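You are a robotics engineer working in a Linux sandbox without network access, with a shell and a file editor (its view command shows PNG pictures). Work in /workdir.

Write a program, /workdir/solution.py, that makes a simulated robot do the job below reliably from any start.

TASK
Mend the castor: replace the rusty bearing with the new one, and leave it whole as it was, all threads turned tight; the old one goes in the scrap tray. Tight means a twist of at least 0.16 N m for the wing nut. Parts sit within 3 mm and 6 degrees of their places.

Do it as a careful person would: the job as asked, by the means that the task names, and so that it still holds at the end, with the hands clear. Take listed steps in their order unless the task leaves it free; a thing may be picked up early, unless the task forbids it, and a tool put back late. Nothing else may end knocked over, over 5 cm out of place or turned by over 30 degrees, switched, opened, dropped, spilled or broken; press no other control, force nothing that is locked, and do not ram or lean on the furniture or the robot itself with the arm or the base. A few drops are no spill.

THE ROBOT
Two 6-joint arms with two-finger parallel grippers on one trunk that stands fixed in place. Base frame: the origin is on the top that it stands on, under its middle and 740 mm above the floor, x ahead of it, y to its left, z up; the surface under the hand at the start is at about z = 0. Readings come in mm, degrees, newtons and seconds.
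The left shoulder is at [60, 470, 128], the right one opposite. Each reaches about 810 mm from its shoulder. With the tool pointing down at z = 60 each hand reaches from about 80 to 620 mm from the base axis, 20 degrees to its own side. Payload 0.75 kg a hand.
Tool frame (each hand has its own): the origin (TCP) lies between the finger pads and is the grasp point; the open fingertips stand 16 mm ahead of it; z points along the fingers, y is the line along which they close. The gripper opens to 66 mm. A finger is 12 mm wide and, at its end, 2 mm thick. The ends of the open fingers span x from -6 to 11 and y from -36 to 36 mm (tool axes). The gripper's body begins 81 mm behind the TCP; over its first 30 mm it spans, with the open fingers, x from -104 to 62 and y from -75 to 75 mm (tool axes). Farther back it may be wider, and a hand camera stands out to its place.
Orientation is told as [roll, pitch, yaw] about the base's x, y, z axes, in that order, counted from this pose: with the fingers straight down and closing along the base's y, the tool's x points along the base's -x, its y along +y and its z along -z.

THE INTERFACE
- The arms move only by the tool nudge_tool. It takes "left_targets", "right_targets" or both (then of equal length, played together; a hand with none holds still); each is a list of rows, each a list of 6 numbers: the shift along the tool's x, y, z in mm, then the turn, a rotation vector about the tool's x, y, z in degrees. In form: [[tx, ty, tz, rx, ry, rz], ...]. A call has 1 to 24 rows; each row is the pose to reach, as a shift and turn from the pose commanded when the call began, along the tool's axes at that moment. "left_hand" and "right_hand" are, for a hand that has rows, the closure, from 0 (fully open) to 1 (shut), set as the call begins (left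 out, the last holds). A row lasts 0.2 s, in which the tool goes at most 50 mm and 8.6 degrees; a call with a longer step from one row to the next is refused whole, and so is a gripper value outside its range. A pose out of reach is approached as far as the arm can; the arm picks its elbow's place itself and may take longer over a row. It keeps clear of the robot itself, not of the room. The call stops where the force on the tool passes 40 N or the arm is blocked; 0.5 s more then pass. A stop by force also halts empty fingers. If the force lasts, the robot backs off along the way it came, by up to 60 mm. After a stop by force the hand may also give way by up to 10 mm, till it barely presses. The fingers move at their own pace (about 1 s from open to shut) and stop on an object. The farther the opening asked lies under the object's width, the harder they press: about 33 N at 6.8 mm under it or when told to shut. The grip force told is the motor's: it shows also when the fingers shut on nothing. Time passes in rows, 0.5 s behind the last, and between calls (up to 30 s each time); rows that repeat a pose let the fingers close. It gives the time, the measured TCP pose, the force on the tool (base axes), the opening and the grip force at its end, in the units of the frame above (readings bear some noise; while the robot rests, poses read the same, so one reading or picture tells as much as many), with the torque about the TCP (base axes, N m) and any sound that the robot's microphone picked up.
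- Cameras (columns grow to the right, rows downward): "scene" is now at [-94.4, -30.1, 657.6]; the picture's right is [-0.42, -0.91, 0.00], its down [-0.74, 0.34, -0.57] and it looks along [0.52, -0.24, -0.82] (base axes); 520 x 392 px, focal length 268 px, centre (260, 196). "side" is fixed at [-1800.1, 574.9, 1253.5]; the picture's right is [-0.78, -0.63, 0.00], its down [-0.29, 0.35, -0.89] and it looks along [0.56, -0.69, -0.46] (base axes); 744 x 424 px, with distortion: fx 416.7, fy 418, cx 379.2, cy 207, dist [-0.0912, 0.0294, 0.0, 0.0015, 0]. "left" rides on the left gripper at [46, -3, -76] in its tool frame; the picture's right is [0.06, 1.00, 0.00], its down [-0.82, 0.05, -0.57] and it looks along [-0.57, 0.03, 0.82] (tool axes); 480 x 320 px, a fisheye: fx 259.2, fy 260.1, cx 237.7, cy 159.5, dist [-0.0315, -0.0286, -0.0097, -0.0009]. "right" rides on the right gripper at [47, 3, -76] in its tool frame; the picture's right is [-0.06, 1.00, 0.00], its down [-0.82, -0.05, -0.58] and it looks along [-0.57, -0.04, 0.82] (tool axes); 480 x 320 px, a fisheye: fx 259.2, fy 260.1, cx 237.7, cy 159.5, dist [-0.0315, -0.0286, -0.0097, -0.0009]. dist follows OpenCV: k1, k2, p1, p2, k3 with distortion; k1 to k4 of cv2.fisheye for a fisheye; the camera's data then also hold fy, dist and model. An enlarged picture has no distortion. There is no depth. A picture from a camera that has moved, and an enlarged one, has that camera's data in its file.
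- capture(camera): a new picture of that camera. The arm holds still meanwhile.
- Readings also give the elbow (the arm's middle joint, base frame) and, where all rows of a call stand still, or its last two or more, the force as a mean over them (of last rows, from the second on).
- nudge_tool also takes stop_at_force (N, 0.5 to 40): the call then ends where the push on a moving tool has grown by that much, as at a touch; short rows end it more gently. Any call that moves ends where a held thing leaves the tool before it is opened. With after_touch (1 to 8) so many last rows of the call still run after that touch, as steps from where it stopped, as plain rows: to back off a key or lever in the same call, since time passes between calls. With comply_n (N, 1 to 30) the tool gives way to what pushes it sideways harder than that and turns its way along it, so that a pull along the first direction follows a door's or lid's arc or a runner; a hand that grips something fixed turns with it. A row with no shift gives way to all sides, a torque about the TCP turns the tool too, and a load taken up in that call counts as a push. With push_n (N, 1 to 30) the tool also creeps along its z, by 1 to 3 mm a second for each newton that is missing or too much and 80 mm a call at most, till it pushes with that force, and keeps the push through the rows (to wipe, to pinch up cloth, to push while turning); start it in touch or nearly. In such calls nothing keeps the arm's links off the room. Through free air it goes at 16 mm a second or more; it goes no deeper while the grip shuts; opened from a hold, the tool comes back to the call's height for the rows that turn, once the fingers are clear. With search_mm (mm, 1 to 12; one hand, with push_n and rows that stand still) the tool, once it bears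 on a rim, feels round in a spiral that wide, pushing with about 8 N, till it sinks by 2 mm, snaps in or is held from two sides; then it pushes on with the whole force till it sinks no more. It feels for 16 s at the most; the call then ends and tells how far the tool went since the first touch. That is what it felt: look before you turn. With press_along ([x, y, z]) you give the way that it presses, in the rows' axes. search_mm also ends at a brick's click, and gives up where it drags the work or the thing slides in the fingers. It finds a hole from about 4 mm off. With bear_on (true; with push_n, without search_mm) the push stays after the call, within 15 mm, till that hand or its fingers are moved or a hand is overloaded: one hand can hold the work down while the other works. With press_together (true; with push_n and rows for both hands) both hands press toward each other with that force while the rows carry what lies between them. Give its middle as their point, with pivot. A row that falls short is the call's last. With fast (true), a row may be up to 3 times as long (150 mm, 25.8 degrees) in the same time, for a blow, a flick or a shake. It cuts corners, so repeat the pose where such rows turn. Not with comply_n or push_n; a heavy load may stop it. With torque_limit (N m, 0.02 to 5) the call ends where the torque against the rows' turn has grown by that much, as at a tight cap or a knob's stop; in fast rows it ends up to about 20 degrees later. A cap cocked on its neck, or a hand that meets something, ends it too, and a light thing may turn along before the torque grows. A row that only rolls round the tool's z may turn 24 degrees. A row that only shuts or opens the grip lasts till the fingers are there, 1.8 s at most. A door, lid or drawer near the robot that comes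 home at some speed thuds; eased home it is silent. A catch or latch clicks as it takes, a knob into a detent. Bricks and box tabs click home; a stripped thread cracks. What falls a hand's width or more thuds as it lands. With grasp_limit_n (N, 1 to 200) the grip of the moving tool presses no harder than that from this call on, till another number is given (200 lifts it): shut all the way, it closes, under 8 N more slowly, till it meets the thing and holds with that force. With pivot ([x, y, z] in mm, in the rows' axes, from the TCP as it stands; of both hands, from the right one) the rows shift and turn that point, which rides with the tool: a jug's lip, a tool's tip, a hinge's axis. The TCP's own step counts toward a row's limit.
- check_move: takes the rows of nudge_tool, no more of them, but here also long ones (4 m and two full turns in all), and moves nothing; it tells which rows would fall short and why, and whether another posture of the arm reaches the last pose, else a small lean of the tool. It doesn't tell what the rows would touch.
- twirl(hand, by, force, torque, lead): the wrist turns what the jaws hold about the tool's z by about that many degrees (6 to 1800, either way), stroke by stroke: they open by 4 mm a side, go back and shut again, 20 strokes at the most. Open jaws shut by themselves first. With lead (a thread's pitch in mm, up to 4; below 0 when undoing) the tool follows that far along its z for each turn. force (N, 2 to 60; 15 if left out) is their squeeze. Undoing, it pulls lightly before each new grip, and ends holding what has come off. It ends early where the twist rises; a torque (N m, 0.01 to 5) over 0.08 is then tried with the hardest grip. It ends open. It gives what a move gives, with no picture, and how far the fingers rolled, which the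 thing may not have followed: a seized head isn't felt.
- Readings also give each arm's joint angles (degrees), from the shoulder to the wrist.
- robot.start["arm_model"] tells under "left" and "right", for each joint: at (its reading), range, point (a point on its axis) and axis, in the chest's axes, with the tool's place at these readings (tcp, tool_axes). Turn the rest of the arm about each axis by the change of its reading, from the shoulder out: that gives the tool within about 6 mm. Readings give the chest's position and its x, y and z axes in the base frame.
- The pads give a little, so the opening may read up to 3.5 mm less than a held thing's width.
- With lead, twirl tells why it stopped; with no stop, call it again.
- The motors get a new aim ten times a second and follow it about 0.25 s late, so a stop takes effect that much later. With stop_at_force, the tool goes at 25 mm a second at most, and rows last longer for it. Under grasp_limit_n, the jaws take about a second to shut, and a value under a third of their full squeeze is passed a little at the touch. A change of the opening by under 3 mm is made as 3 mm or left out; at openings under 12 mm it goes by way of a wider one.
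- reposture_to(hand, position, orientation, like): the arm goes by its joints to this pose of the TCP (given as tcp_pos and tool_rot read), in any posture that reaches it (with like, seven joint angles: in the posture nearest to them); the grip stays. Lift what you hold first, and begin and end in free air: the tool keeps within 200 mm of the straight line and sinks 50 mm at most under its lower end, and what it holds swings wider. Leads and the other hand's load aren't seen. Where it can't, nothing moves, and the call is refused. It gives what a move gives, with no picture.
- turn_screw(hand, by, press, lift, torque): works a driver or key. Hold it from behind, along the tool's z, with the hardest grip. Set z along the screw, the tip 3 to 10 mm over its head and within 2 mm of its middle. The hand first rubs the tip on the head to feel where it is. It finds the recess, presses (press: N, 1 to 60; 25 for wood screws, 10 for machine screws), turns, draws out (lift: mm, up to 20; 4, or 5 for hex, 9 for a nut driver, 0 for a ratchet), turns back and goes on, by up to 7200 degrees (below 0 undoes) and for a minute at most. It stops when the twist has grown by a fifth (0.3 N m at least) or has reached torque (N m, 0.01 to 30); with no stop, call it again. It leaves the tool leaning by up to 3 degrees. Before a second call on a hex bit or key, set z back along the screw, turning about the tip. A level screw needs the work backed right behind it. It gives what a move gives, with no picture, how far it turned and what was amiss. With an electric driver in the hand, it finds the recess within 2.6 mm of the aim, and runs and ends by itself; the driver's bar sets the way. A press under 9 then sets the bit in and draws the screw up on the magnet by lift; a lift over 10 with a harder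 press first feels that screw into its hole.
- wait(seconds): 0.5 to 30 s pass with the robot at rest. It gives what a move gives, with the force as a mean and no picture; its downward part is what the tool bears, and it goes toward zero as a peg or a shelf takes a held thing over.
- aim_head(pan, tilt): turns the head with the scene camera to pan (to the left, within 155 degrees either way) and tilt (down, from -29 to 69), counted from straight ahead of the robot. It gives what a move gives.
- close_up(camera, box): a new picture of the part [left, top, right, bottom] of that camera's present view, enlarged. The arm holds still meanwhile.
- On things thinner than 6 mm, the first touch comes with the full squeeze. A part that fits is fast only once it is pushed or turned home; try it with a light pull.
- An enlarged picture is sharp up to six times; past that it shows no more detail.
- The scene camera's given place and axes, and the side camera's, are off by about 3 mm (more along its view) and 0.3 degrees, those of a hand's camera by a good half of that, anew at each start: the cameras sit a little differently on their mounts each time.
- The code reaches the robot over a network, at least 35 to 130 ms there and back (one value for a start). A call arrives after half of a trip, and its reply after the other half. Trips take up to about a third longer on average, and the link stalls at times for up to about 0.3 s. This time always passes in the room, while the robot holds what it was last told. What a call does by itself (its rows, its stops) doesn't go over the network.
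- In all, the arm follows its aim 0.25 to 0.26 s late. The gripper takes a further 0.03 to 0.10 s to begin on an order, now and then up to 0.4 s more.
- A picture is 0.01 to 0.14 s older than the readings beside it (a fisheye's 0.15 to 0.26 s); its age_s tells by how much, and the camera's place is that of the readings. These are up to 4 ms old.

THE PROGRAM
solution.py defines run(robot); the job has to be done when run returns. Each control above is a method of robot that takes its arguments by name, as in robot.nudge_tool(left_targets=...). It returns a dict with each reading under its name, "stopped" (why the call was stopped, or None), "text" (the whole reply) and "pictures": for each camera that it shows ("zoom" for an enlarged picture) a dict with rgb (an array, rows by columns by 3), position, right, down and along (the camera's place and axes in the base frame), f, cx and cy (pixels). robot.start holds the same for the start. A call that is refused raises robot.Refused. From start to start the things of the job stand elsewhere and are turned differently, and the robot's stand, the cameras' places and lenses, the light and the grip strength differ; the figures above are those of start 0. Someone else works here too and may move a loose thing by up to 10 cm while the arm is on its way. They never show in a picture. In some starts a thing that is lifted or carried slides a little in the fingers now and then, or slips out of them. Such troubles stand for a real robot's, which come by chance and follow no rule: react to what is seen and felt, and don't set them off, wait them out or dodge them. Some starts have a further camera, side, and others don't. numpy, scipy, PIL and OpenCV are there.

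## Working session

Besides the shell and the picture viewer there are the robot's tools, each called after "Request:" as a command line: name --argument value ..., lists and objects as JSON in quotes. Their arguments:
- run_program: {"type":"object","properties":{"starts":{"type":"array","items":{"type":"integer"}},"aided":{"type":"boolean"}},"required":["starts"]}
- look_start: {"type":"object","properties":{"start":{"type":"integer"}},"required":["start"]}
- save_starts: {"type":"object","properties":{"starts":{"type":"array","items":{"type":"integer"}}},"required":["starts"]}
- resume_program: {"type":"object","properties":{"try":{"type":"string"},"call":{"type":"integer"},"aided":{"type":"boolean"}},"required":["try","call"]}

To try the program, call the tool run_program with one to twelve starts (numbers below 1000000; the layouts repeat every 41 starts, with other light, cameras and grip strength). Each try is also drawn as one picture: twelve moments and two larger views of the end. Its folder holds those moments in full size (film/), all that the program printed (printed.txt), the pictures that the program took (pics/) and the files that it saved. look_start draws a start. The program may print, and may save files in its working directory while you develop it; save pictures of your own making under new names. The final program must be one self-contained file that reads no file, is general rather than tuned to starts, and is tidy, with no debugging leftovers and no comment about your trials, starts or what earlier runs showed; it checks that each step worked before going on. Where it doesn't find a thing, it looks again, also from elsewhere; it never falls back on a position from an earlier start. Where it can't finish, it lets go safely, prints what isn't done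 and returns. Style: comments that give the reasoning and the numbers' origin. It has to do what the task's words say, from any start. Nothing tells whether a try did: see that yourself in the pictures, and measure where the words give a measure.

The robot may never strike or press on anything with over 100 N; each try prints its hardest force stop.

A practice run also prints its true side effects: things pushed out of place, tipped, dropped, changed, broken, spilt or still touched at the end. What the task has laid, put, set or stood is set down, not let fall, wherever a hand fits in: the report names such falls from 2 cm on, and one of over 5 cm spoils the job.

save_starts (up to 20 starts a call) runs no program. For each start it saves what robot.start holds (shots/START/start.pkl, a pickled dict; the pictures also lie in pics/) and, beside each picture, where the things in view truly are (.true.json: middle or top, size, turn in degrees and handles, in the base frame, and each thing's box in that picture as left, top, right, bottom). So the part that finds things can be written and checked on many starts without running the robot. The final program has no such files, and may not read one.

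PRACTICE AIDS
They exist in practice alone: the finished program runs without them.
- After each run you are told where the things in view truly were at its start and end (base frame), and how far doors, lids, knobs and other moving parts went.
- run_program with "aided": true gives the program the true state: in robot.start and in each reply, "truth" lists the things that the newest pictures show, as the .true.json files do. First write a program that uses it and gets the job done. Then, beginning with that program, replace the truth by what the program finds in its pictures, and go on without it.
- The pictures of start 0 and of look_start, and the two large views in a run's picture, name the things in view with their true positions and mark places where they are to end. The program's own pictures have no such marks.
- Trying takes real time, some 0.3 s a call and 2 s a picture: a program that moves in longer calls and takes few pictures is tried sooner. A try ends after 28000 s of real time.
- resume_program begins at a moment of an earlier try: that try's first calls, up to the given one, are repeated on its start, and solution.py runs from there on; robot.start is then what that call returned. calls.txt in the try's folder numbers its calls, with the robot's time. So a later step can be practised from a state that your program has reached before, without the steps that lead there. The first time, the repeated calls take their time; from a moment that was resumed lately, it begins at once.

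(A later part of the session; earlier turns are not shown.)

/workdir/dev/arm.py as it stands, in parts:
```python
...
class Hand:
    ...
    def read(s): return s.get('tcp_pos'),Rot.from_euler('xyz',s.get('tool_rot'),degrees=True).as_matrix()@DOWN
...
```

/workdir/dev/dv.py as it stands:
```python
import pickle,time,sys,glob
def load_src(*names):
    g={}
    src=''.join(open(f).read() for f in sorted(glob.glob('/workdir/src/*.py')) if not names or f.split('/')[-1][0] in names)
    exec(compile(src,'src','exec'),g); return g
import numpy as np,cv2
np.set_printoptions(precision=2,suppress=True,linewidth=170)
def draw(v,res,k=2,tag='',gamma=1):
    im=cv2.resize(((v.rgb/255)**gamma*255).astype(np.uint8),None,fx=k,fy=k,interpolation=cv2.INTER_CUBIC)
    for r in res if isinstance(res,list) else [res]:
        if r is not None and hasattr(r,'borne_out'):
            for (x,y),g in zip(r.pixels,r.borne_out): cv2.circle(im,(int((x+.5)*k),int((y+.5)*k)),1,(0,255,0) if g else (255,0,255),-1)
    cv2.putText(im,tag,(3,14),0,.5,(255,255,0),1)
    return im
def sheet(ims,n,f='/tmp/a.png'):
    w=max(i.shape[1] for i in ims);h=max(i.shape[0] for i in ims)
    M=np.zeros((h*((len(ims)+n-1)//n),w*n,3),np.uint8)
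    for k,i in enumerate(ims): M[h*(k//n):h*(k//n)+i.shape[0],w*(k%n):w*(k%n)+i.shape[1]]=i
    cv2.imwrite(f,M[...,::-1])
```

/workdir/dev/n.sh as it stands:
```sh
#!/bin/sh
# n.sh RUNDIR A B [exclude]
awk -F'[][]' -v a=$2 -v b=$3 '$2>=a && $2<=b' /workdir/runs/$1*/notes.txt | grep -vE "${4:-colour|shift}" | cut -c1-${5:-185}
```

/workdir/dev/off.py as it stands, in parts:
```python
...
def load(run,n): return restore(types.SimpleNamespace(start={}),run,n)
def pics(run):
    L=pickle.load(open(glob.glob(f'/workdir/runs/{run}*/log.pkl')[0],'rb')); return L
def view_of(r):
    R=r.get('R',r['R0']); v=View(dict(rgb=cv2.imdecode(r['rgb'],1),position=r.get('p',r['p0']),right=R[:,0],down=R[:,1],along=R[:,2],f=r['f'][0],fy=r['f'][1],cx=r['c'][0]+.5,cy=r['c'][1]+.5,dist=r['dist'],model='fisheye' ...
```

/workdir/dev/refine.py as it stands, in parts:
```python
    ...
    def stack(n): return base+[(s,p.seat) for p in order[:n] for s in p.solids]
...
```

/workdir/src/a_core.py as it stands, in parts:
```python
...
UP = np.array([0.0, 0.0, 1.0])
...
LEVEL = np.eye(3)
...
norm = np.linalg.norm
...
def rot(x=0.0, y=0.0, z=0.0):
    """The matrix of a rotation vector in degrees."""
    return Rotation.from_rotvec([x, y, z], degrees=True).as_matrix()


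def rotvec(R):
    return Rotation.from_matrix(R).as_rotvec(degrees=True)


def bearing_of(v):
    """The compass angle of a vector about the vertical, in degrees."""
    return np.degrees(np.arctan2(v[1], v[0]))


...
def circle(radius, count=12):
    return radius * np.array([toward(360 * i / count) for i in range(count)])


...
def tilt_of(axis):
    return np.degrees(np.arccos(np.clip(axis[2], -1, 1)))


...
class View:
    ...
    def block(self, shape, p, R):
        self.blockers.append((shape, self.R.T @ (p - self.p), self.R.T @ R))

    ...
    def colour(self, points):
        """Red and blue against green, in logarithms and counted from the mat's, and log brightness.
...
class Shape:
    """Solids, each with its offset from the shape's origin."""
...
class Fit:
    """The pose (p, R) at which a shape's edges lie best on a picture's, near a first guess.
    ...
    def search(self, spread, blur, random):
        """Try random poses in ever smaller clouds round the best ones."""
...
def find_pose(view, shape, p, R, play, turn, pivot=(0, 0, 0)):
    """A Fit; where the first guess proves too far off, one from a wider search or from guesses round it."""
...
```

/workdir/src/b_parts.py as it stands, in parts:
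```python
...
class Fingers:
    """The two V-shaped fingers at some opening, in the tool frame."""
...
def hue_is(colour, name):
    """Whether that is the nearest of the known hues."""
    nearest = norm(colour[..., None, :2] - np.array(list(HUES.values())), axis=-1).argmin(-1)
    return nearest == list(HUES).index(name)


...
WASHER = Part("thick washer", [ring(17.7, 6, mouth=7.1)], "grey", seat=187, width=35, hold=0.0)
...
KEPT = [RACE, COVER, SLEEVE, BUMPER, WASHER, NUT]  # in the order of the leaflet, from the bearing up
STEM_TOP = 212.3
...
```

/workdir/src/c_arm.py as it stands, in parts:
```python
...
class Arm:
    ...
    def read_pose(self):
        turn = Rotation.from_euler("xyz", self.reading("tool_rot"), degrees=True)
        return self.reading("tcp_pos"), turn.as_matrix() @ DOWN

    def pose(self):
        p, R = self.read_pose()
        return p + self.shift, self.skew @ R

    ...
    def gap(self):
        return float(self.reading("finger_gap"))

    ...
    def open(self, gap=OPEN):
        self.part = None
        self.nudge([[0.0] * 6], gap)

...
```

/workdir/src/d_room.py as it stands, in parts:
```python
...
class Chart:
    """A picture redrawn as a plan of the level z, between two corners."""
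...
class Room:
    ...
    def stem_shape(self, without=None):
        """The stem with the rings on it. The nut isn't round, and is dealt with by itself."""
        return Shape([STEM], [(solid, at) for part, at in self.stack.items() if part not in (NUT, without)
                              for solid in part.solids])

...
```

```bash
cd /workdir; grep -E "STEP|MISHAP" runs/085_start402/notes.txt | cut -c1-150; cat dev/m.sh
```

```text
[12] == STEP wing nut stem -> aside t 15 cpu 2
[154] == STEP wing nut held -> aside t 242 cpu 14
[163] == STEP thick washer stem -> aside t 260 cpu 17
[180] !! MISHAP the thick washer has left the fingers line<rise<draw_off<advance
[183] == STEP thick washer lost -> aside t 288 cpu 19
[184] !! MISHAP the thick washer isn't on the stem gauge<find_again<advance<persist
[185] == STEP thick washer lost -> aside t 293 cpu 19
[213] == STEP red bumper stem -> aside t 321 cpu 38
[216] !! MISHAP the castor doesn't look as it should sight<gauge<grip_on_stem<advance
[228] == STEP red bumper held -> aside t 362 cpu 47
[238] == STEP steel sleeve stem -> aside t 378 cpu 47
[250] == STEP steel sleeve held -> aside t 396 cpu 48
[259] == STEP dust cover stem -> aside t 414 cpu 49
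[275] == STEP dust cover held -> aside t 439 cpu 50
[285] == STEP top race stem -> aside t 456 cpu 50
[302] == STEP top race held -> aside t 480 cpu 51
[311] == STEP rusty bearing stem -> in the scrap tray t 496 cpu 51
[332] == STEP rusty bearing held -> in the scrap tray t 534 cpu 52
[343] == STEP new bearing lying -> on the castor t 556 cpu 52
[351] == STEP new bearing held -> on the castor t 567 cpu 52
[372] == STEP new bearing stem -> on the castor t 606 cpu 53
[390] == STEP top race lying -> on the castor t 637 cpu 54
[403] == STEP top race held -> on the castor t 657 cpu 54
[420] == STEP dust cover lying -> on the castor t 701 cpu 55
[428] == STEP dust cover held -> on the castor t 713 cpu 55
[457] == STEP steel sleeve lying -> on the castor t 755 cpu 56
[469] == STEP steel sleeve held -> on the castor t 774 cpu 57
[496] == STEP red bumper lying -> on the castor t 816 cpu 58
[504] == STEP red bumper held -> on the castor t 829 cpu 58
[543] !! MISHAP the red bumper can't be lined up poise<thread_on<put_on<advance
[546] == STEP red bumper held -> on the castor t 882 cpu 63
[567] !! MISHAP the castor doesn't look as it should sight<thread_on<put_on<advance
[575] !! MISHAP the castor doesn't look as it should sight<gauge<let_go<put_on
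[575] !! MISHAP the castor doesn't look as it should sight<gauge<let_go<put_on
[577] == STEP thick washer lying -> on the castor t 963 cpu 93
[595] == STEP thick washer lying -> on the castor t 993 cpu 95
[595] !! MISHAP no hand can get at the thick washer pick_up<advance<persist<work
[595] == STEP thick washer lost -> on the castor t 993 cpu 96
[653] == STEP thick washer stem -> on the castor t 1094 cpu 130
[664] !! MISHAP the thick washer isn't on the stem gauge<let_go<press_home<advance
[666] == STEP thick washer lost -> on the castor t 1114 cpu 131
[667] !! MISHAP the thick washer isn't on the stem gauge<find_again<advance<persist
[668] == STEP thick washer lost -> on the castor t 1119 cpu 131
[709] == STEP thick washer lying -> on the castor t 1171 cpu 156
[719] == STEP thick washer held -> on the castor t 1190 cpu 157
[733] == STEP thick washer lying -> on the castor t 1211 cpu 157
[744] == STEP thick washer held -> on the castor t 1227 cpu 158
[770] !! MISHAP the castor doesn't look as it should sight<thread_on<put_on<advance
[790] !! MISHAP the thick washer has turned in the fingers check_grip<poise<thread_on<put_on
[791] == STEP thick washer held -> on the castor t 1327 cpu 193
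[805] == STEP thick washer lying -> on the castor t 1348 cpu 194
[816] == STEP thick washer held -> on the castor t 1365 cpu 194
[851] == STEP thick washer stem -> on the castor t 1454 cpu 231
[854] !! MISHAP the thick washer isn't on the stem gauge<press_home<advance<persist
[856] == STEP thick washer lost -> on the castor t 1462 cpu 232
[857] == STEP wing nut lying -> on the castor t 1462 cpu 234
[867] == STEP wing nut held -> on the castor t 1480 cpu 234
[885] !! MISHAP the wing nut has turned in the fingers check_grip<put_on<advance<persist
[887] == STEP wing nut held -> on the castor t 1514 cpu 243
[894] !! MISHAP the place to set it down has changed check_ground<set_down<advance<persist
[894] == STEP wing nut held -> on the castor t 1529 cpu 246
[900] !! MISHAP the place to set it down has changed check_ground<set_down<advance<persist
[900] == STEP wing nut held -> on the castor t 1542 cpu 249
[914] == STEP wing nut lying -> on the castor t 1569 cpu 258
[926] == STEP wing nut held -> on the castor t 1595 cpu 258
[949] !! MISHAP the wing nut can't be lined up poise<thread_on<put_on<advance
[951] == STEP wing nut held -> on the castor t 1632 cpu 264
[969] !! MISHAP the wing nut has turned in the fingers check_grip<thread_on<put_on<advance
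[971] == STEP wing nut held -> on the castor t 1660 cpu 269
[986] == STEP wing nut lying -> on the castor t 1684 cpu 274
[998] == STEP wing nut held -> on the castor t 1708 cpu 275
[1015] !! MISHAP the wing nut has turned in the fingers check_grip<thread_on<put_on<advance
[1017] == STEP wing nut held -> on the castor t 1742 cpu 280
[1017] !! MISHAP a pose is out of reach travel<set_down<advance<persist
[1019] == STEP wing nut held -> on the castor t 1744 cpu 280
[1034] == STEP wing nut lying -> on the castor t 1769 cpu 286
[1048] == STEP wing nut held -> on the castor t 1795 cpu 287
[1067] !! MISHAP the wing nut doesn't go on put_on<advance<persist<work
[1069] == STEP wing nut held -> on the castor t 1824 cpu 290
[1081] !! MISHAP the wing nut has turned in the fingers check_grip<thread_on<put_on<advance
[1083] == STEP wing nut held -> on the castor t 1857 cpu 298
[1090] !! MISHAP the place to set it down has changed check_ground<set_down<advance<persist
[1090] == STEP wing nut held -> on the castor t 1872 cpu 302
[1098] !! MISHAP the place to set it down has changed check_ground<set_down<advance<persist
[1098] == STEP wing nut held -> on the castor t 1888 cpu 305
[1104] !! MISHAP the place to set it down has changed check_ground<set_down<advance<persist
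[1104] == STEP wing nut held -> on the castor t 1902 cpu 308
[1112] !! MISHAP the place to set it down has changed check_ground<set_down<advance<persist
[1112] == STEP wing nut held -> on the castor t 1919 cpu 312
[1118] !! MISHAP the place to set it down has changed check_ground<set_down<advance<persist
[1124] !! MISHAP the place to set it down has changed check_ground<set_down<give_up<carry_out
[1130] !! MISHAP the place to set it down has changed check_ground<set_down<give_up<carry_out
[1136] !! MISHAP the place to set it down has changed check_ground<set_down<give_up<carry_out
#!/bin/sh
# compact notes: m.sh RUN A B [more exclusions] [lines]
/workdir/dev/n.sh $1 $2 $3 "colour|shift|find_tray|trim<${4:+|$4}" 230 | sed -E 's/Tz [-0-9.]* //; s/moved \[[^]]*\] //; s/ +/ /g; s/\(the readings.*//; s/; the commanded.*//' | cut -c1-150 | head -${5:-60}
```

```bash
cd /workdir; sh dev/m.sh 085_start402 172 216 "swing<|identify" 42; grep -E "shift r" runs/085_start402/notes.txt | awk 'NR%4==0' | cut -c1-70 | sed 's/  */ /g; s/shift r//' | paste - - | head -36
```

```text
[173] r line<reach 3 tip [350.2 -32.5 188.1] F [ 7. 15. 4.] gap 65.30 j7 0 
[177] r take<grip_on_stem 1 tip [350.6 -32.9 188.4] F [ 5. 10. 2.] gap 33.70 j7 1 
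[178] r line<rise 4 tip [349.6 -33.9 204.4] F [ -6. -11. -7.] gap 33.70 j7 1 
[179] fit 28 check_load<shed thick washer q 0.71 p [349.8 -34.7 203.9] tilt 1.5 TRUE [350.0, -30.0, 207.0] 204.00 -89.00 0
[179] fit 28 shed<draw_off steel sleeve q 0.74 p [349.9 -34.2 157.4] tilt 0.1 TRUE [350.0, -30.0, 172.0] 157.00 -90.00 0
[180] STOP stopped in row 5 (right hand): the held thing left the tool
[180] !! MISHAP the thick washer has left the fingers line<rise<draw_off<advance
[180] r line<rise 5 tip [348.8 -35.6 238.2] F [-5. -8. -5.] gap 0.00 j7 0 
[181] r open<withdraw 1 tip [348.9 -35.4 238.3] F [ 0. -0. -0.] gap 65.70 j7 0 
[182] r roll<withdraw 1 tip [348.9 -35.4 238.3] F [ 1. 0. -0.] gap 65.70 j7 0 
[183] r line<withdraw 3 tip [351.3 -34.6 243.4] F [ -8. -15. -8.] gap 65.70 j7 -0 
[183] == STEP thick washer lost -> aside t 288 cpu 19
[184] fit 29 sight<gauge Turned q 0.76 p [350.8 -34.1 -0.6] tilt 0.2
[184] fit 29 gauge<find_again thick washer q 0.52 p [351.4 -31.9 196.8] tilt 7.5 TRUE [348.0, -30.0, 209.0] 194.00 -90.00 38
[184] fit 29 gauge<find_again thick washer q 0.58 p [350.7 -32.4 201. ] tilt 4.2 TRUE [348.0, -30.0, 209.0] 194.00 -90.00 38
[184] fit 29 gauge<find_again thick washer q 0.60 p [350.5 -33. 203.1] tilt 5.3 TRUE [348.0, -30.0, 209.0] 194.00 -90.00 38
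[184] fit 29 gauge<find_again thick washer q 0.61 p [350.1 -33.4 205.2] tilt 7.4 TRUE [348.0, -30.0, 209.0] 194.00 -90.00 38
[184] !! MISHAP the thick washer isn't on the stem gauge<find_again<advance<persist
[185] == STEP thick washer lost -> aside t 293 cpu 19
[194] fit 36 hand_views<take_stock Box q 0.83 p [351.2 -33.5 1.9] tilt 1.1 yaw -90
[204] l open<use 1 tip [241.6 374.7 302.9] F [-4. 1. -5.] gap 66.00 j7 -0 
[205] fit 44 calibrate<use Fingers q 1.00 p [240. 376.6 319. ] tilt 165.5
[207] fit 45 hand_views<take_stock Box q 0.78 p [339.1 -38.6 13.8] tilt 1.5 yaw -91
[213] == STEP red bumper stem -> aside t 321 cpu 38
[216] fit 52 sight<gauge Turned q 0.46 p [354.7 -33.4 -0.3] tilt 1.5
[216] !! MISHAP the castor doesn't look as it should sight<gauge<grip_on_stem<advance
[216] fit 52 gauge<grip_on_stem red bumper q 0.76 p [350.7 -33.4 156.9] tilt 0.0 TRUE [350.0, -30.0, 168.0] 157.00 -90.00 0
[216] fit 52 sight<gauge Turned q 0.59 p [350.7 -33.3 -0. ] tilt 0.1
[216] fit 52 sight<gauge Turned q 0.59 p [350.9 -33.2 -0.1] tilt 0.1
[216] fit 52 sight<gauge Turned q 0.59 p [351. -33.1 -0.1] tilt 0.2
[216] fit 52 sight<gauge Turned q 0.59 p [351.2 -33.1 -0.1] tilt 0.2
[216] fit 52 sight<gauge Turned q 0.60 p [351.2 -33.1 -0.1] tilt 0.3
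[26]  [-0.8 -4.7 1.6] [ 1.1 1.2 -0. ]	[67]  [-1.2 -4.9 1.5] [ 0.8 1.6 -0. ]
[93]  [-0.5 -4.7 2. ] [ 0.8 1.5 -0. ]	[124]  [ 0.2 -2.6 1.6] [ 1.4 1.5 -0. ]
[163]  [-1.1 -2.4 6.3] [-0.1 1.9 -0. ]	[184]  [-0.2 -4. 1.7] [ 1.2 1.1 -0. ]
[238]  [-1.8 -2.3 1.8] [-0.2 1.3 -0. ]	[259]  [-5.4 -4.2 -1.2] [ 1.4 -1.6 0. ]
[285]  [-1.6 -2.1 1.5] [-0.4 1.4 -0. ]	[311]  [-0.8 -3.6 2.3] [1. 0.6 0. ]
[335]  [ 0.4 -6.7 2. ] [1.3 0.6 0. ]	[354]  [-0.9 -4.7 1.8] [ 1. 0.9 -0. ]
[374]  [-1.2 -4.7 1.8] [ 1. 0.8 -0. ]	[396]  [-0.4 -3.8 1.8] [1. 0.5 0. ]
[420]  [-0.8 -4.1 1.6] [ 1.1 1. -0. ]	[433]  [-0.5 -4.1 1.8] [1.4 0.8 0. ]
[457]  [-1.1 -4.2 1.7] [ 1.4 1. -0. ]	[473]  [-0.9 -5. 1.8] [1.4 0.8 0. ]
[496]  [-0.7 -3.8 1.3] [ 0.4 1.9 -0. ]	[507]  [-1.7 -4. 1.8] [ 0.7 0.9 -0. ]
[525]  [-0.8 -3.2 1.8] [ 0.1 1.5 -0. ]	[543]  [ 1.1 -0.3 1.7] [-2.8 3.1 -0.1]
[563]  [2. 0.2 1.7] [-3.3 3.7 -0.1]	[605]  [ 0.9 -0.7 1.3] [ 0.3 1.9 -0. ]
[639]  [-1.6 -3.7 -0.5] [1.7 1.2 0. ]	[667]  [7.6 9.5 2.9] [-6.6 5.9 -0.1]
[706]  [-2.4 -2.3 -0.5] [ 1.9 -1.4 0. ]	[737]  [-0.2 -2.7 1.3] [-0.4 0.9 -0. ]
[761]  [10.2 6.7 2.7] [-7.5 9.5 0.1]	[819]  [10.4 9.7 2.8] [-6.9 7.2 -0. ]
[838]  [8. 6.7 2.8] [-7.4 7.6 -0. ]	[857]  [ 9.4 11.7 2.7] [-7.9 6.7 -0.1]
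[870]  [7.9 8.8 2.5] [-6.3 5.9 -0.1]	[920]  [-0. -2.1 4.9] [-0.6 1.4 -0. ]
[944]  [5.4 6.9 2.6] [-7.1 5.7 -0.2]	[961]  [6.3 5.8 2.5] [-6.1 6.4 -0.1]
[1001]  [ 7.9 10.1 2.5] [-6.6 5.8 -0.1]	[1040]  [-2.2 -3.1 4.5] [-0.6 2. -0. ]
[1063]  [6. 7.1 2.6] [-6.8 6.1 -0.1]	
```

```bash
cd /workdir; cat dev/show.py | head -30; sh dev/m.sh 085_start402 207 213 "swing<" 14; grep -E "fit .* thick washer" runs/085_start402/notes.txt | sed -E 's/moved \[[^]]*\] //; s/ +/ /g' | awk -F'TRUE' '{if($2!=l) print substr($1,1,40), $2; l=$2}' | head -30
```

```text
from dv import *
import re,types
def load(run):
    L=pickle.load(open(glob.glob(f'/workdir/runs/{run}*/log.pkl')[0],'rb'))
    for r in L: r['rgb']=cv2.imdecode(r['rgb'],1)
    return L
if __name__=='__main__':
    L=load(sys.argv[1]); pat=sys.argv[2]; n=int(sys.argv[3]) if len(sys.argv)>3 else 3; k=float(sys.argv[4]) if len(sys.argv)>4 else 1; fits=len(sys.argv)<6
    ims=[]
    for i,r in enumerate(L):
        if re.search(pat,f"{i}#{r['tag']}#{r['camera']}#{r['n']}"):
            F=[types.SimpleNamespace(**f) for f in r['fits'] if f['borne_out'] is not None] if fits else []
            ims.append(draw(types.SimpleNamespace(rgb=r['rgb']),F[-2:],k,f"{i} {r['tag']} c{r['n']} "+' '.join('%.2f'%f.quality for f in F),.75))
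    sheet(ims,n)
[207] fit 45 hand_views<take_stock Box q 0.78 p [339.1 -38.6 13.8] tilt 1.5 yaw -91
[208] fit 46 identify<search_view thick washer q 0.52 p [456.4 -41.1 19. ] tilt 88.8 TRUE [348.0, -30.0, 209.0] 194.00 -90.00 38
[208] fit 46 identify<search_view thick washer q 0.52 p [462.4 -41. 19.1] tilt 91.2 TRUE [348.0, -30.0, 209.0] 194.00 -90.00 38
[208] fit 46 identify<search_view thick washer q 0.54 p [456.4 -42.7 19.4] tilt 88.8 TRUE [348.0, -30.0, 209.0] 194.00 -90.00 38
[208] fit 46 identify<search_view thick washer q 0.54 p [462.4 -42.6 19.6] tilt 91.2 TRUE [348.0, -30.0, 209.0] 194.00 -90.00 38
[208] fit 46 identify<search_view thick washer q 0.56 p [456.4 -42.8 19.6] tilt 88.8 TRUE [348.0, -30.0, 209.0] 194.00 -90.00 38
[213] fit 51 identify<search_view thick washer q 0.65 p [ 462.1 -124. 17.8] tilt 88.0 TRUE [348.0, -30.0, 209.0] 194.00 -90.00 38
[213] fit 51 identify<search_view thick washer q 0.66 p [ 457.9 -122.8 17.1] tilt 88.8 TRUE [348.0, -30.0, 209.0] 194.00 -90.00 38
[213] fit 51 identify<search_view thick washer q 0.64 p [ 451.9 -123.8 17.6] tilt 88.8 TRUE [348.0, -30.0, 209.0] 194.00 -90.00 38
[213] fit 51 identify<search_view thick washer q 0.65 p [ 468.1 -123.9 18. ] tilt 92.0 TRUE [348.0, -30.0, 209.0] 194.00 -90.00 38
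[213] fit 51 identify<search_view thick washer q 0.66 p [ 463.9 -122.7 17.2] tilt 91.2 TRUE [348.0, -30.0, 209.0] 194.00 -90.00 38
[213] fit 51 identify<search_view thick washer q 0.64 p [ 457.9 -123.7 17.8] tilt 91.2 TRUE [348.0, -30.0, 209.0] 194.00 -90.00 38
[213] fit 51 identify<search_view thick washer q 0.55 p [ 463.9 -124.7 18.2] tilt 91.3 TRUE [348.0, -30.0, 209.0] 194.00 -90.00 38
[213] fit 51 identify<search_view thick washer q 0.64 p [ 457.9 -123.1 17.2] tilt 88.8 TRUE [348.0, -30.0, 209.0] 194.00 -90.00 38
[168] fit 26 gauge<grip_on_stem thick wa  [350.0, -30.0, 190.0] 187.00 -90.00 0
[179] fit 28 check_load<shed thick washe  [350.0, -30.0, 207.0] 204.00 -89.00 0
[184] fit 29 gauge<find_again thick wash  [348.0, -30.0, 209.0] 194.00 -90.00 38
[580] fit 123 spot_lying<pick_up thick w  [347.0, -33.0, 209.0] 186.00 -79.00 61
[672] fit 171 identify<search_view thick  [297.0, -242.0, 13.0] 4.00 -120.00 159
[721] fit 204 check_load<check_ground th  [221.0, -73.0, 73.0] 70.00 -110.00 179
[733] fit 207 identify<search_view thick  [220.0, -71.0, 7.0] 3.00 -109.00 177
[747] fit 210 check_load<check_grip thic  [344.0, -41.0, 246.0] 240.00 -123.00 172
[752] fit 211 check_load<check_grip thic  [342.0, -40.0, 221.0] 214.00 -123.00 170
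[757] fit 212 check_load<check_grip thic  [345.0, -39.0, 219.0] 213.00 -123.00 169
[761] fit 213 check_load<check_grip thic  [345.0, -38.0, 220.0] 213.00 -123.00 169
[766] fit 214 check_load<check_grip thic  [342.0, -38.0, 221.0] 213.00 -123.00 169
[770] fit 215 check_load<check_grip thic  [340.0, -40.0, 207.0] 191.00 -121.00 135
[772] fit 216 check_load<shed thick wash  [340.0, -40.0, 224.0] 208.00 -121.00 135
[774] fit 217 check_load<shed thick wash  [339.0, -38.0, 225.0] 209.00 -121.00 135
[776] fit 218 check_load<shed thick wash  [339.0, -36.0, 225.0] 209.00 -120.00 135
[778] fit 219 check_load<shed thick wash  [341.0, -37.0, 224.0] 208.00 -121.00 135
[780] fit 220 check_load<shed thick wash  [340.0, -36.0, 224.0] 208.00 -120.00 135
[782] fit 221 check_load<shed thick wash  [340.0, -37.0, 225.0] 209.00 -121.00 135
[784] fit 222 check_load<shed thick wash  [341.0, -37.0, 225.0] 209.00 -120.00 135
[790] fit 223 check_load<check_grip thic  [343.0, -35.0, 215.0] 206.00 -123.00 162
[794] fit 224 check_load<check_ground th  [153.0, -131.0, 77.0] 73.00 -106.00 175
[805] fit 227 identify<search_view thick  [153.0, -131.0, 6.0] 2.00 -106.00 177
[819] fit 230 check_load<check_grip thic  [345.0, -43.0, 242.0] 236.00 -123.00 172
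[824] fit 231 check_load<check_grip thic  [341.0, -42.0, 221.0] 215.00 -123.00 171
[829] fit 232 check_load<check_grip thic  [345.0, -39.0, 218.0] 212.00 -123.00 169
[834] fit 233 check_load<check_grip thic  [344.0, -38.0, 217.0] 211.00 -123.00 169
[838] fit 234 check_load<check_grip thic  [345.0, -37.0, 220.0] 213.00 -123.00 169
[842] fit 235 check_load<check_grip thic  [350.0, -30.0, 209.0] 198.00 -124.00 156
[851] fit 236 gauge<let_go thick washer   [349.0, -30.0, 190.0] 187.00 -124.00 180
```

```bash
cd /workdir/dev; grep -n "def sheet" -A8 dv.py | head -12; PYTHONPATH=$PYTHONPATH:. python show.py 085_start402 '^(29|51|52|53|54|111|114|118|122|123|168|210)#' 4 0.62 x; ls -t /tmp/*.png | head -1
```

```text
15:def sheet(ims,n,f='/tmp/a.png'):
16-    w=max(i.shape[1] for i in ims);h=max(i.shape[0] for i in ims)
17-    M=np.zeros((h*((len(ims)+n-1)//n),w*n,3),np.uint8)
18-    for k,i in enumerate(ims): M[h*(k//n):h*(k//n)+i.shape[0],w*(k%n):w*(k%n)+i.shape[1]]=i
19-    cv2.imwrite(f,M[...,::-1])
/tmp/a.png
```

View /tmp/a.png

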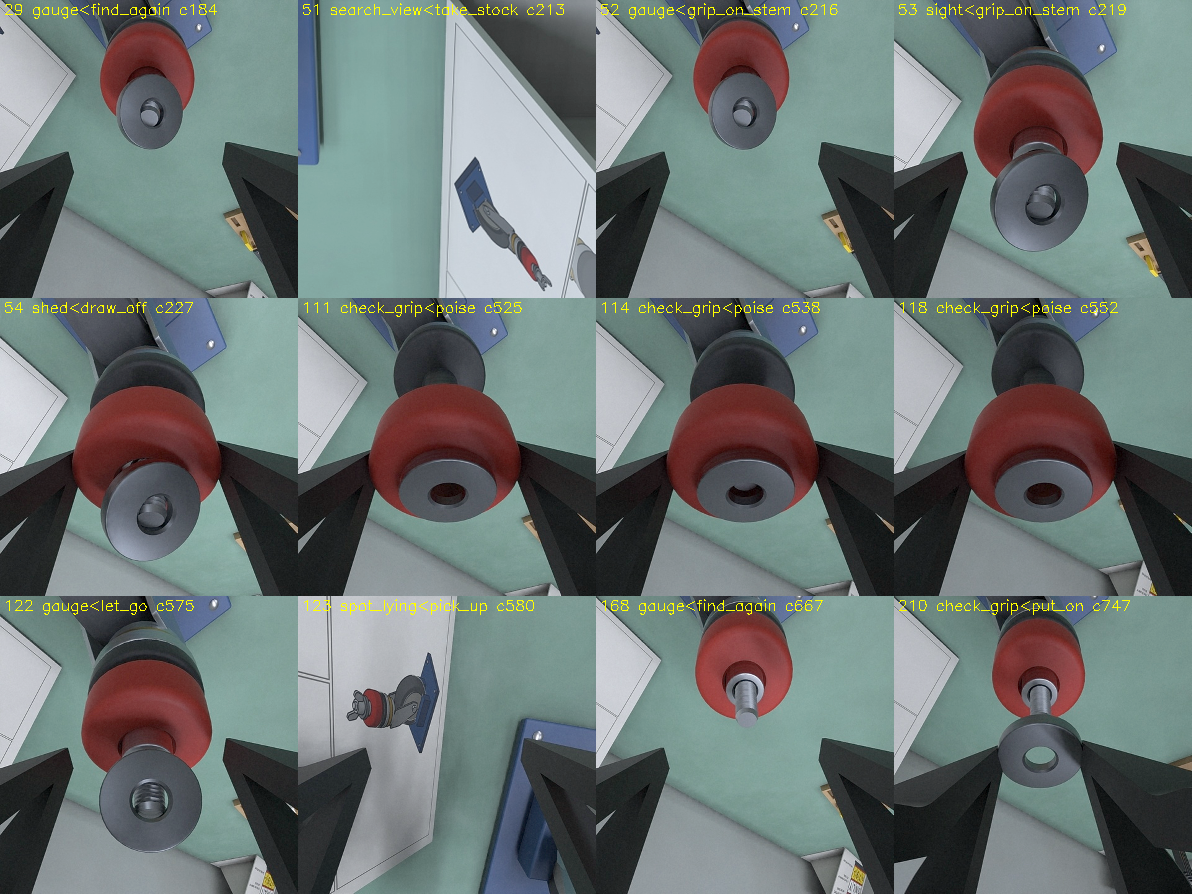

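```bash
cd /workdir; python - <<'E'
import re,numpy as np,glob
# quality of the fit that preceded each correction by sight
for run in ['085_start402']:
    last=None;o=[]
    for l in open('runs/%s/notes.txt'%run):
        m=re.match(r'\[(\d+)\]\s+fit (\d+) (\S+) (\S+).* q ([\d.]+)',l)
        if m:
            if last and last[1]==m.group(2) and last[2]==m.group(3): last=(m.group(1),m.group(2),m.group(3),max(last[3],float(m.group(5))))
            else: last=(m.group(1),m.group(2),m.group(3),float(m.group(5)))
        m=re.search(r'shift r \[(.*?)\] \[(.*?)\]',l)
        if m and last[2].startswith('sight') and int(last[0])>500: o.append('%s/%s %.2f(%s)'%(last[0],last[1],last[3],','.join('%.0f'%float(x) for x in m.group(2).split()[:2])))
    print(' '.join(o))
Q=[]
for f in glob.glob('runs/08[35]*/notes.txt'):
    if '402' in f: continue
    last=None
    for l in open(f):
        m=re.match(r'\[(\d+)\]\s+fit (\d+) (\S+) (\S+).* q ([\d.]+)',l)
        if m:
            if last and last[1]==m.group(2) and last[2]==m.group(3): last=(m.group(1),m.group(2),m.group(3),max(last[3],float(m.group(5))))
            else: last=(m.group(1),m.group(2),m.group(3),float(m.group(5)))
        m=re.search(r'shift [lr] \[(.*?)\] \[(.*?)\]',l)
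        if m and last[2].startswith('sight'): Q.append(last[3])
print(np.percentile(Q,[0,1,5,10,25,50,90]),len(Q))
E
sh dev/m.sh 085_start402 1112 1143 "identify|fit " 30
```

```text
507/107 0.82(1,1) 512/108 0.73(1,1) 517/109 0.75(0,1) 520/110 0.82(0,1) 525/111 0.91(0,2) 531/112 0.57(0,2) 536/113 0.62(-2,2) 538/114 0.70(-3,3) 543/115 0.59(-3,3) 547/117 0.83(-3,4) 552/118 0.76(-3,4) 557/119 0.81(-3,4) 563/120 0.57(-3,4) 653/165 0.78(-5,4) 656/166 0.83(-6,5) 664/167 0.65(-6,5) 667/168 0.82(-7,6) 747/210 0.64(-6,7) 752/211 0.59(-7,7) 757/212 0.58(-7,7) 761/213 0.58(-8,10) 766/214 0.57(-7,9) 819/230 0.61(-7,7) 824/231 0.58(-7,7) 829/232 0.58(-7,8) 834/233 0.57(-7,8) 838/234 0.58(-7,8) 842/235 0.55(-8,7) 851/236 0.66(-8,7) 854/237 0.71(-8,7) 857/238 0.76(-8,7) 857/238 0.58(-8,7) 870/241 0.64(-6,6) 875/242 0.75(-8,6) 880/243 0.67(-8,6) 929/258 0.63(-7,6) 934/259 0.63(-7,6) 939/260 0.65(-7,6) 944/261 0.71(-7,6) 949/262 0.69(-6,7) 953/263 0.63(-5,5) 958/264 0.63(-5,6) 961/265 0.70(-6,6) 965/266 0.67(-6,6) 1001/274 0.64(-7,6) 1006/275 0.71(-7,6) 1011/276 0.70(-7,6) 1051/284 0.57(-7,6) 1056/285 0.72(-7,6) 1061/286 0.74(-7,6) 1063/287 0.72(-7,6) 1071/289 0.60(-6,6) 1076/290 0.63(-7,6)
[0.55 0.62 0.67 0.71 0.78 0.84 0.9 ] 1887
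[1112] !! MISHAP the place to set it down has changed check_ground<set_down<advance<persist
[1112] == STEP wing nut held -> on the castor t 1919 cpu 312
[1113] r swing<travel 19 tip [ 171.1 -121.6 67.1] F [-2. -9. -1.] gap 18.50 j7 9 
[1115] r swing<travel 19 tip [ 237.8 -375.7 303. ] F [2. 4. 4.] gap 18.50 j7 2 
[1118] !! MISHAP the place to set it down has changed check_ground<set_down<advance<persist
[1119] r swing<travel 22 tip [143. -77.1 64.4] F [ -1. -10. -2.] gap 18.50 j7 16 
[1121] r swing<travel 22 tip [ 238.5 -376.1 302.2] F [2. 3. 4.] gap 18.50 j7 2 
[1124] !! MISHAP the place to set it down has changed check_ground<set_down<give_up<carry_out
[1125] r swing<travel 19 tip [ 142.8 -139.9 63.1] F [-0. -5. 0.] gap 18.50 j7 -5 
[1127] r swing<travel 19 tip [ 238. -376.2 301.3] F [-0. 2. -5.] gap 18.50 j7 2 
[1130] !! MISHAP the place to set it down has changed check_ground<set_down<give_up<carry_out
[1131] r swing<travel 23 tip [116.6 -90.2 69.1] F [ -0. -10. -1.] gap 18.50 j7 -18 
[1133] r swing<travel 23 tip [ 238. -375.8 303.3] F [4. 3. 4.] gap 18.50 j7 2 
[1136] !! MISHAP the place to set it down has changed check_ground<set_down<give_up<carry_out
[1137] r press<give_up 24 tip [ 237.9 -376.1 274. ] F [4. 2. 4.] gap 18.50 j7 2 3
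[1138] r press<give_up 24 tip [ 237.7 -376.6 243.8] F [4. 3. 4.] gap 18.50 j7 2 3
[1139] r press<give_up 24 tip [ 238.2 -376.4 214.2] F [4. 1. 4.] gap 18.50 j7 2 3
[1140] r press<give_up 24 tip [ 238.4 -376.4 183.7] F [3. 2. 3.] gap 18.20 j7 2 3
[1141] r press<give_up 24 tip [ 237.9 -376.7 153.4] F [ 1. -0. 4.] gap 18.20 j7 2 3
[1142] SOUND heard: thud
[1142] r open<give_up 1 tip [ 237.1 -375.8 153.3] F [-1. 1. -0.] gap 66.00 j7 2 
[1143] SOUND heard: thud
[1143] r swing<travel 12 tip [ 240.4 -377.2 298.4] F [-1. -3. -6.] gap 66.00 j7 3 
```

```bash
cd /workdir/dev; cat dv.py; python - <<'E'
import pickle
L=pickle.load(open('/workdir/runs/085_start402/log.pkl','rb'))
print([(r['i'],r['n']) for r in L if r['tag'].startswith('check_ground') and r['n']>880])
E
cat off.py | head -40
```

```text
import pickle,time,sys,glob
def load_src(*names):
    g={}
    src=''.join(open(f).read() for f in sorted(glob.glob('/workdir/src/*.py')) if not names or f.split('/')[-1][0] in names)
    exec(compile(src,'src','exec'),g); return g
import numpy as np,cv2
np.set_printoptions(precision=2,suppress=True,linewidth=170)
def draw(v,res,k=2,tag='',gamma=1):
    im=cv2.resize(((v.rgb/255)**gamma*255).astype(np.uint8),None,fx=k,fy=k,interpolation=cv2.INTER_CUBIC)
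    for r in res if isinstance(res,list) else [res]:
        if r is not None and hasattr(r,'borne_out'):
            for (x,y),g in zip(r.pixels,r.borne_out): cv2.circle(im,(int((x+.5)*k),int((y+.5)*k)),1,(0,255,0) if g else (255,0,255),-1)
    cv2.putText(im,tag,(3,14),0,.5,(255,255,0),1)
    return im
def sheet(ims,n,f='/tmp/a.png'):
    w=max(i.shape[1] for i in ims);h=max(i.shape[0] for i in ims)
    M=np.zeros((h*((len(ims)+n-1)//n),w*n,3),np.uint8)
    for k,i in enumerate(ims): M[h*(k//n):h*(k//n)+i.shape[0],w*(k%n):w*(k%n)+i.shape[1]]=i
    cv2.imwrite(f,M[...,::-1])
[(246, 890), (249, 896), (252, 902), (268, 974), (278, 1022), (293, 1086), (296, 1093), (299, 1100), (302, 1107), (305, 1114), (308, 1120), (311, 1126), (314, 1132)]
import glob,types,pickle
exec(''.join(open(f).read() for f in sorted(glob.glob('/workdir/src/*.py')))+open('/workdir/dev/hooks.py').read()+open('/workdir/dev/full.py').read())
def load(run,n): return restore(types.SimpleNamespace(start={}),run,n)
def pics(run):
    L=pickle.load(open(glob.glob(f'/workdir/runs/{run}*/log.pkl')[0],'rb')); return L
def view_of(r):
    R=r.get('R',r['R0']); v=View(dict(rgb=cv2.imdecode(r['rgb'],1),position=r.get('p',r['p0']),right=R[:,0],down=R[:,1],along=R[:,2],f=r['f'][0],fy=r['f'][1],cx=r['c'][0]+.5,cy=r['c'][1]+.5,dist=r['dist'],model='fisheye' if r['dist'] is not None else None),r['camera'],r['hue']); return v
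```

```bash
cd /workdir/dev; PYTHONPATH=$PYTHONPATH:. python show.py 085_start402 '^(246|249|252|293|296|305|308|314)#' 4 0.55; sh m.sh 085_start402 1083 1100 "identify|swing" 60 | grep -E "wing nut q" | awk '{k=$3; if(!(k in q)||$8>q[k]){q[k]=$8; l[k]=$0}} END{for(k in l) print l[k]}'
cat > /tmp/br.py <<'E'
exec(open('/workdir/dev/off.py').read())
import os
P={p.name:p for p in KEPT if p.hue=='grey'}
R={}
for d in sorted(glob.glob('/workdir/runs/08[0135]*')):
    if not os.path.exists(d+'/log.pkl'): continue
    for r in pickle.load(open(d+'/log.pkl','rb')):
        if not any(t in r['tag'] for t in('search_view','spot_lying')): continue
        F=[f for f in r['fits'] if f['name'] in P and f['quality']>0.58]
        if not F: continue
        f=max(F,key=lambda f:f['quality']); part=P[f['name']]; t=r['truth'].get(f['name'])
        if not t: continue
        v=view_of(r); v.p,v.R=f['vp'],f['vR']
        true=norm((f['p']+f['R']@part.middle-t['centre'])[:2])<22
        radius,top=part.solids[0].outline.max(0)
        pts=f['p']+(circle(.85*radius,36)+(0.9 if f['R'][2,2]>-.3 else .1)*top*UP)@f['R'].T
        c=v.colour(pts)
        g=Chart(v,f['p']-60,f['p']+60,0,cell=3)
        if g.mat.sum()<10: continue
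        m=np.median(g.colour[g.mat][:,2]); grey=hue_is(c,'grey')
        R.setdefault((f['name'],true),[]).append((grey.mean(),(grey&(c[:,2]<m+.25)).mean(),np.median(c[:,2])-m,c[:,2].std(),f['quality'],d[-8:],r['i']))
for k,x in sorted(R.items()):
    a=np.array([y[:5] for y in x]); print(k,len(x))
    if k[1]: print('   share',np.percentile(a[:,1],[0,2,10]).round(2).tolist(),'bright',np.percentile(a[:,2],[50,98,100]).round(2).tolist())
    else: print('  ',[(*np.round(y[:5],2).tolist(),*y[5:]) for y in x if y[0]>.3][:8])
E
PYTHONPATH=$PYTHONPATH:. python /tmp/br.py
```

```text
[1086] fit 293 check_load<check_ground wing nut q 0.16 p [187.3 -89.1 72.1] tilt 0.4 yaw 89 TRUE [187.0, -89.0, 91.0] 64.00 65.00 39
[1093] fit 296 check_load<check_ground wing nut q 0.17 p [186.1 -29.9 69.3] tilt 1.0 yaw 70 TRUE [183.0, -31.0, 89.0] 62.00 44.00 38
[1100] fit 299 check_load<check_ground wing nut q 0.18 p [ 202.5 -152. 68.7] tilt 1.1 yaw 91 TRUE [200.0, -151.0, 91.0] 64.00 66.00 40
('dust cover', np.True_) 68
   share [0.94, 0.98, 1.0] bright [-0.8, -0.63, -0.63]
('steel sleeve', np.False_) 7
   [(1.0, 0.0, 0.45, 0.03, 0.6, 'start231', 92), (1.0, 0.0, 2.37, 0.02, 0.58, 'start231', 98), (1.0, 0.0, 0.45, 0.03, 0.62, 'start231', 108), (1.0, 0.03, 0.47, 0.05, 0.61, 'start231', 122)]
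('steel sleeve', np.True_) 84
   share [0.0, 0.07, 0.33] bright [0.09, 0.58, 0.62]
('thick washer', np.False_) 4
   [(1.0, 0.0, 0.41, 0.01, 0.66, 'start402', 51), (1.0, 0.0, 0.32, 0.03, 0.66, 'start402', 123), (1.0, 1.0, 0.16, 0.04, 0.73, 'start402', 125)]
('thick washer', np.True_) 72
   share [0.47, 0.56, 0.64] bright [-0.11, 0.19, 0.31]
('top race', np.True_) 76
   share [0.03, 0.14, 0.35] bright [0.16, 0.57, 0.58]
('wing nut', np.False_) 2
   [(0.92, 0.69, -0.1, 0.24, 0.78, 'start225', 82), (0.78, 0.78, -0.09, 0.19, 0.77, 'start225', 83)]
('wing nut', np.True_) 107
   share [0.17, 0.25, 0.38] bright [0.05, 0.44, 0.56]
```

View /tmp/a.png

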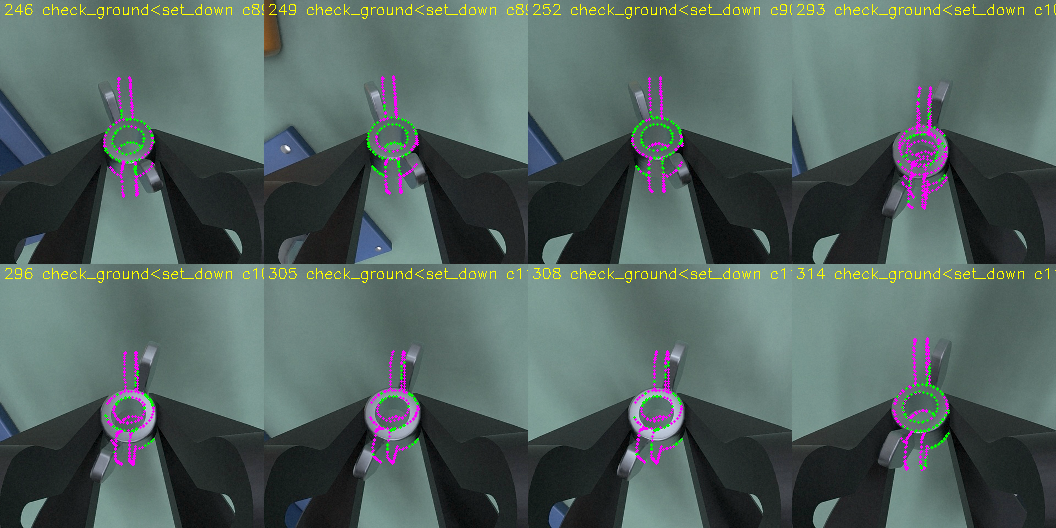

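```bash
cd /workdir/dev; cat >> /tmp/br.py <<'E'
print(sorted((round(float(y[3]),3),round(float(y[2]),2),k[0]) for k,x in R.items() if k[1] for y in x if y[2]>.22)[:14])
E
PYTHONPATH=$PYTHONPATH:. python /tmp/br.py | tail -1
cat > /tmp/t.py <<'E'
exec(open('/workdir/dev/off.py').read())
L=pics('085_start402')
J=load('085_start402',183); room=J.room
for i in (29,52,53,122):
    v=view_of(L[i]); v.p,v.R=L[i]['fits'][-1]['vp'],L[i]['fits'][-1]['vR']; v.block(room.stem_shape(without=WASHER),room.castor,LEVEL)
    t0=time.time(); o=[]
    for tilt in (30,55):
        for yaw in range(0,360,45):
            axes=rot(z=yaw)@rot(x=tilt); mid=room.castor+(STEM_TOP-3)*UP
            f=Fit(v,WASHER.shape,mid-axes@WASHER.middle,axes,2,[10,10,0],WASHER.middle)
            o.append((round(f.quality,2),int(tilt_of(f.R[:,2])),int(bearing_of(f.R[:,2])),(f.p+f.R@WASHER.middle-room.castor).round(0).tolist()))
    print(i,sorted(o)[::-1][:3],round(time.time()-t0,1))
# from the usual error
arm=J.fitter; print(arm.shift,rotvec(arm.skew))
J2=load('085_start402',666); J2.room.stack.pop(WASHER,None)
for i in (165,168,238):
    r=L[i]; v=view_of(r); a=J2.fitter; J2.link.state.update(r['st']); a.shift,a.skew=arm.shift,arm.skew
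    p,R=a.read_pose(); v.p=p+a.shift+a.skew@(r['p0']-p+R@a.mount); v.R=a.skew@r['R0']; v.block(Shape([Fingers(a.gap())]),*a.pose())
    f=find_pose(v,J2.room.stem_shape(),room.castor,LEVEL,[3,3,1.2],[1.2,1.2,0],160*UP); print(i,f.quality,f.moved)
E
PYTHONPATH=$PYTHONPATH:. python /tmp/t.py
```

```text
[(0.051, 0.62, 'steel sleeve'), (0.113, 0.22, 'top race'), (0.115, 0.23, 'top race'), (0.115, 0.44, 'wing nut'), (0.118, 0.55, 'steel sleeve'), (0.12, 0.29, 'steel sleeve'), (0.125, 0.31, 'wing nut'), (0.141, 0.24, 'top race'), (0.155, 0.23, 'wing nut'), (0.155, 0.26, 'top race'), (0.155, 0.57, 'top race'), (0.159, 0.23, 'wing nut'), (0.16, 0.57, 'top race'), (0.165, 0.27, 'wing nut')]
29 [(np.float64(0.91), 36, -167, [-2.0, -1.0, 211.0]), (np.float64(0.91), 36, -169, [-2.0, -1.0, 211.0]), (np.float64(0.89), 36, -165, [-2.0, -1.0, 211.0])] 1.4
52 [(np.float64(0.9), 39, -170, [-2.0, -1.0, 211.0]), (np.float64(0.87), 36, -165, [-2.0, -1.0, 211.0]), (np.float64(0.85), 36, -167, [-2.0, -1.0, 211.0])] 0.8
53 [(np.float64(0.87), 37, -169, [-2.0, -1.0, 211.0]), (np.float64(0.87), 37, -169, [-2.0, -1.0, 211.0]), (np.float64(0.86), 38, -169, [-2.0, -1.0, 211.0])] 0.8
122 [(np.float64(0.86), 43, -131, [-1.0, 1.0, 210.0]), (np.float64(0.83), 56, -106, [-1.0, 0.0, 210.0]), (np.float64(0.78), 58, -131, [-1.0, 1.0, 210.0])] 0.7
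[-1.  -4.2  1.2] [ 1.1  0.9 -0. ]
165 0.514102564102564 [ 0.1 -0.5 -0.6  0.5 -0.3 -0. ]
168 0.6427566807313643 [ 0.1  0.1 -0.1  0.2 -0.2 -0. ]
238 0.48466257668711654 [-0.8 -1.1 -0.5 -0.8 -0.  -0. ]
```

```bash
cd /workdir/dev; cat > /tmp/t.py <<'E'
exec(open('/workdir/dev/off.py').read())
from dv import draw,sheet
L=pics('085_start402')
J=load('085_start402',183); room=J.room; arm=J.fitter
J2=load('085_start402',666); J2.room.stack.pop(WASHER,None)
print({p.name:a for p,a in J2.room.stack.items()})
print([(t['name'],t['centre'],t['tilt']) for t in L[168]['truth'].values() if 'tile' not in t['name']][:9])
ims=[]
for i in (168,):
    r=L[i]; v=view_of(r); a=J2.fitter; J2.link.state.update(r['st'])
    for sh,sk in ((a.shift,a.skew),(arm.shift,arm.skew)):
        a.shift,a.skew=sh,sk; v.blockers=[]
        p,R=a.read_pose(); v.p=p+a.shift+a.skew@(r['p0']-p+R@a.mount); v.R=a.skew@r['R0']; v.block(Shape([Fingers(a.gap())]),*a.pose())
        f=find_pose(v,J2.room.stem_shape(),room.castor,LEVEL,[3,3,1.2],[1.2,1.2,0],160*UP); print(i,f.quality,f.moved)
        ims.append(draw(v,f,2,'%.2f'%f.quality,.7)[:520,280:720])
sheet(ims,2)
E
PYTHONPATH=$PYTHONPATH:. python /tmp/t.py
```

```text
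{'new bearing': array([  0.21,   0.36, 128.  ]), 'top race': array([ -0.31,  -0.59, 137.  ]), 'dust cover': array([ -0.81,  -0.62, 145.  ]), 'steel sleeve': array([ -0.83,  -0.87, 157.  ]), 'red bumper': array([  0.61,   1.03, 157.  ])}Traceback (most recent call last):
  File "/tmp/t.py", line 7, in <module>
    print([(t['name'],t['centre'],t['tilt']) for t in L[168]['truth'].values() if 'tile' not in t['name']][:9])
                      ~^^^^^^^^^^
KeyError: 'centre'
```

View /tmp/a.png

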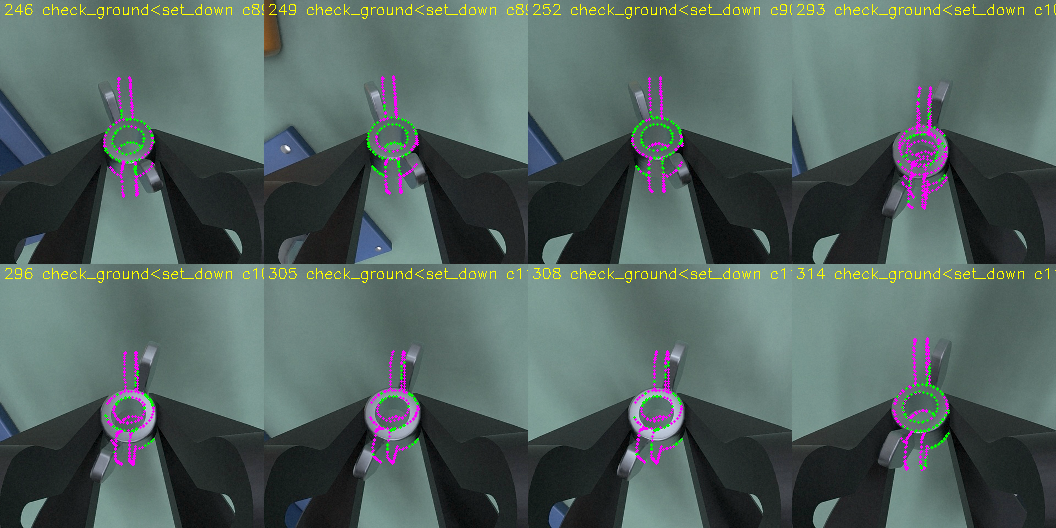

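```bash
cd /workdir/dev; sed -i "s/if 'tile' not in t\['name'\]/if 'centre' in t and t['centre'][2]>100 and t['name']!='leaflet'/; s/t\['tilt'\]/t.get('tilt')/" /tmp/t.py; PYTHONPATH=$PYTHONPATH:. python /tmp/t.py
```

```text
{'new bearing': array([  0.21,   0.36, 128.  ]), 'top race': array([ -0.31,  -0.59, 137.  ]), 'dust cover': array([ -0.81,  -0.62, 145.  ]), 'steel sleeve': array([ -0.83,  -0.87, 157.  ]), 'red bumper': array([  0.61,   1.03, 157.  ])}
[('new bearing', [351.0, -29.0, 133.0], 0), ('top race', [350.0, -30.0, 141.0], 0), ('dust cover', [350.0, -29.0, 151.0], 0), ('red bumper', [350.0, -30.0, 168.0], 0), ('steel sleeve', [350.0, -30.0, 172.0], 0)]
168 0.6187245590230664 [-2.19 -3.04 -0.74  1.13 -0.32  0.  ]
168 0.6427566807313643 [ 0.05  0.06 -0.08  0.17 -0.17 -0.  ]
```

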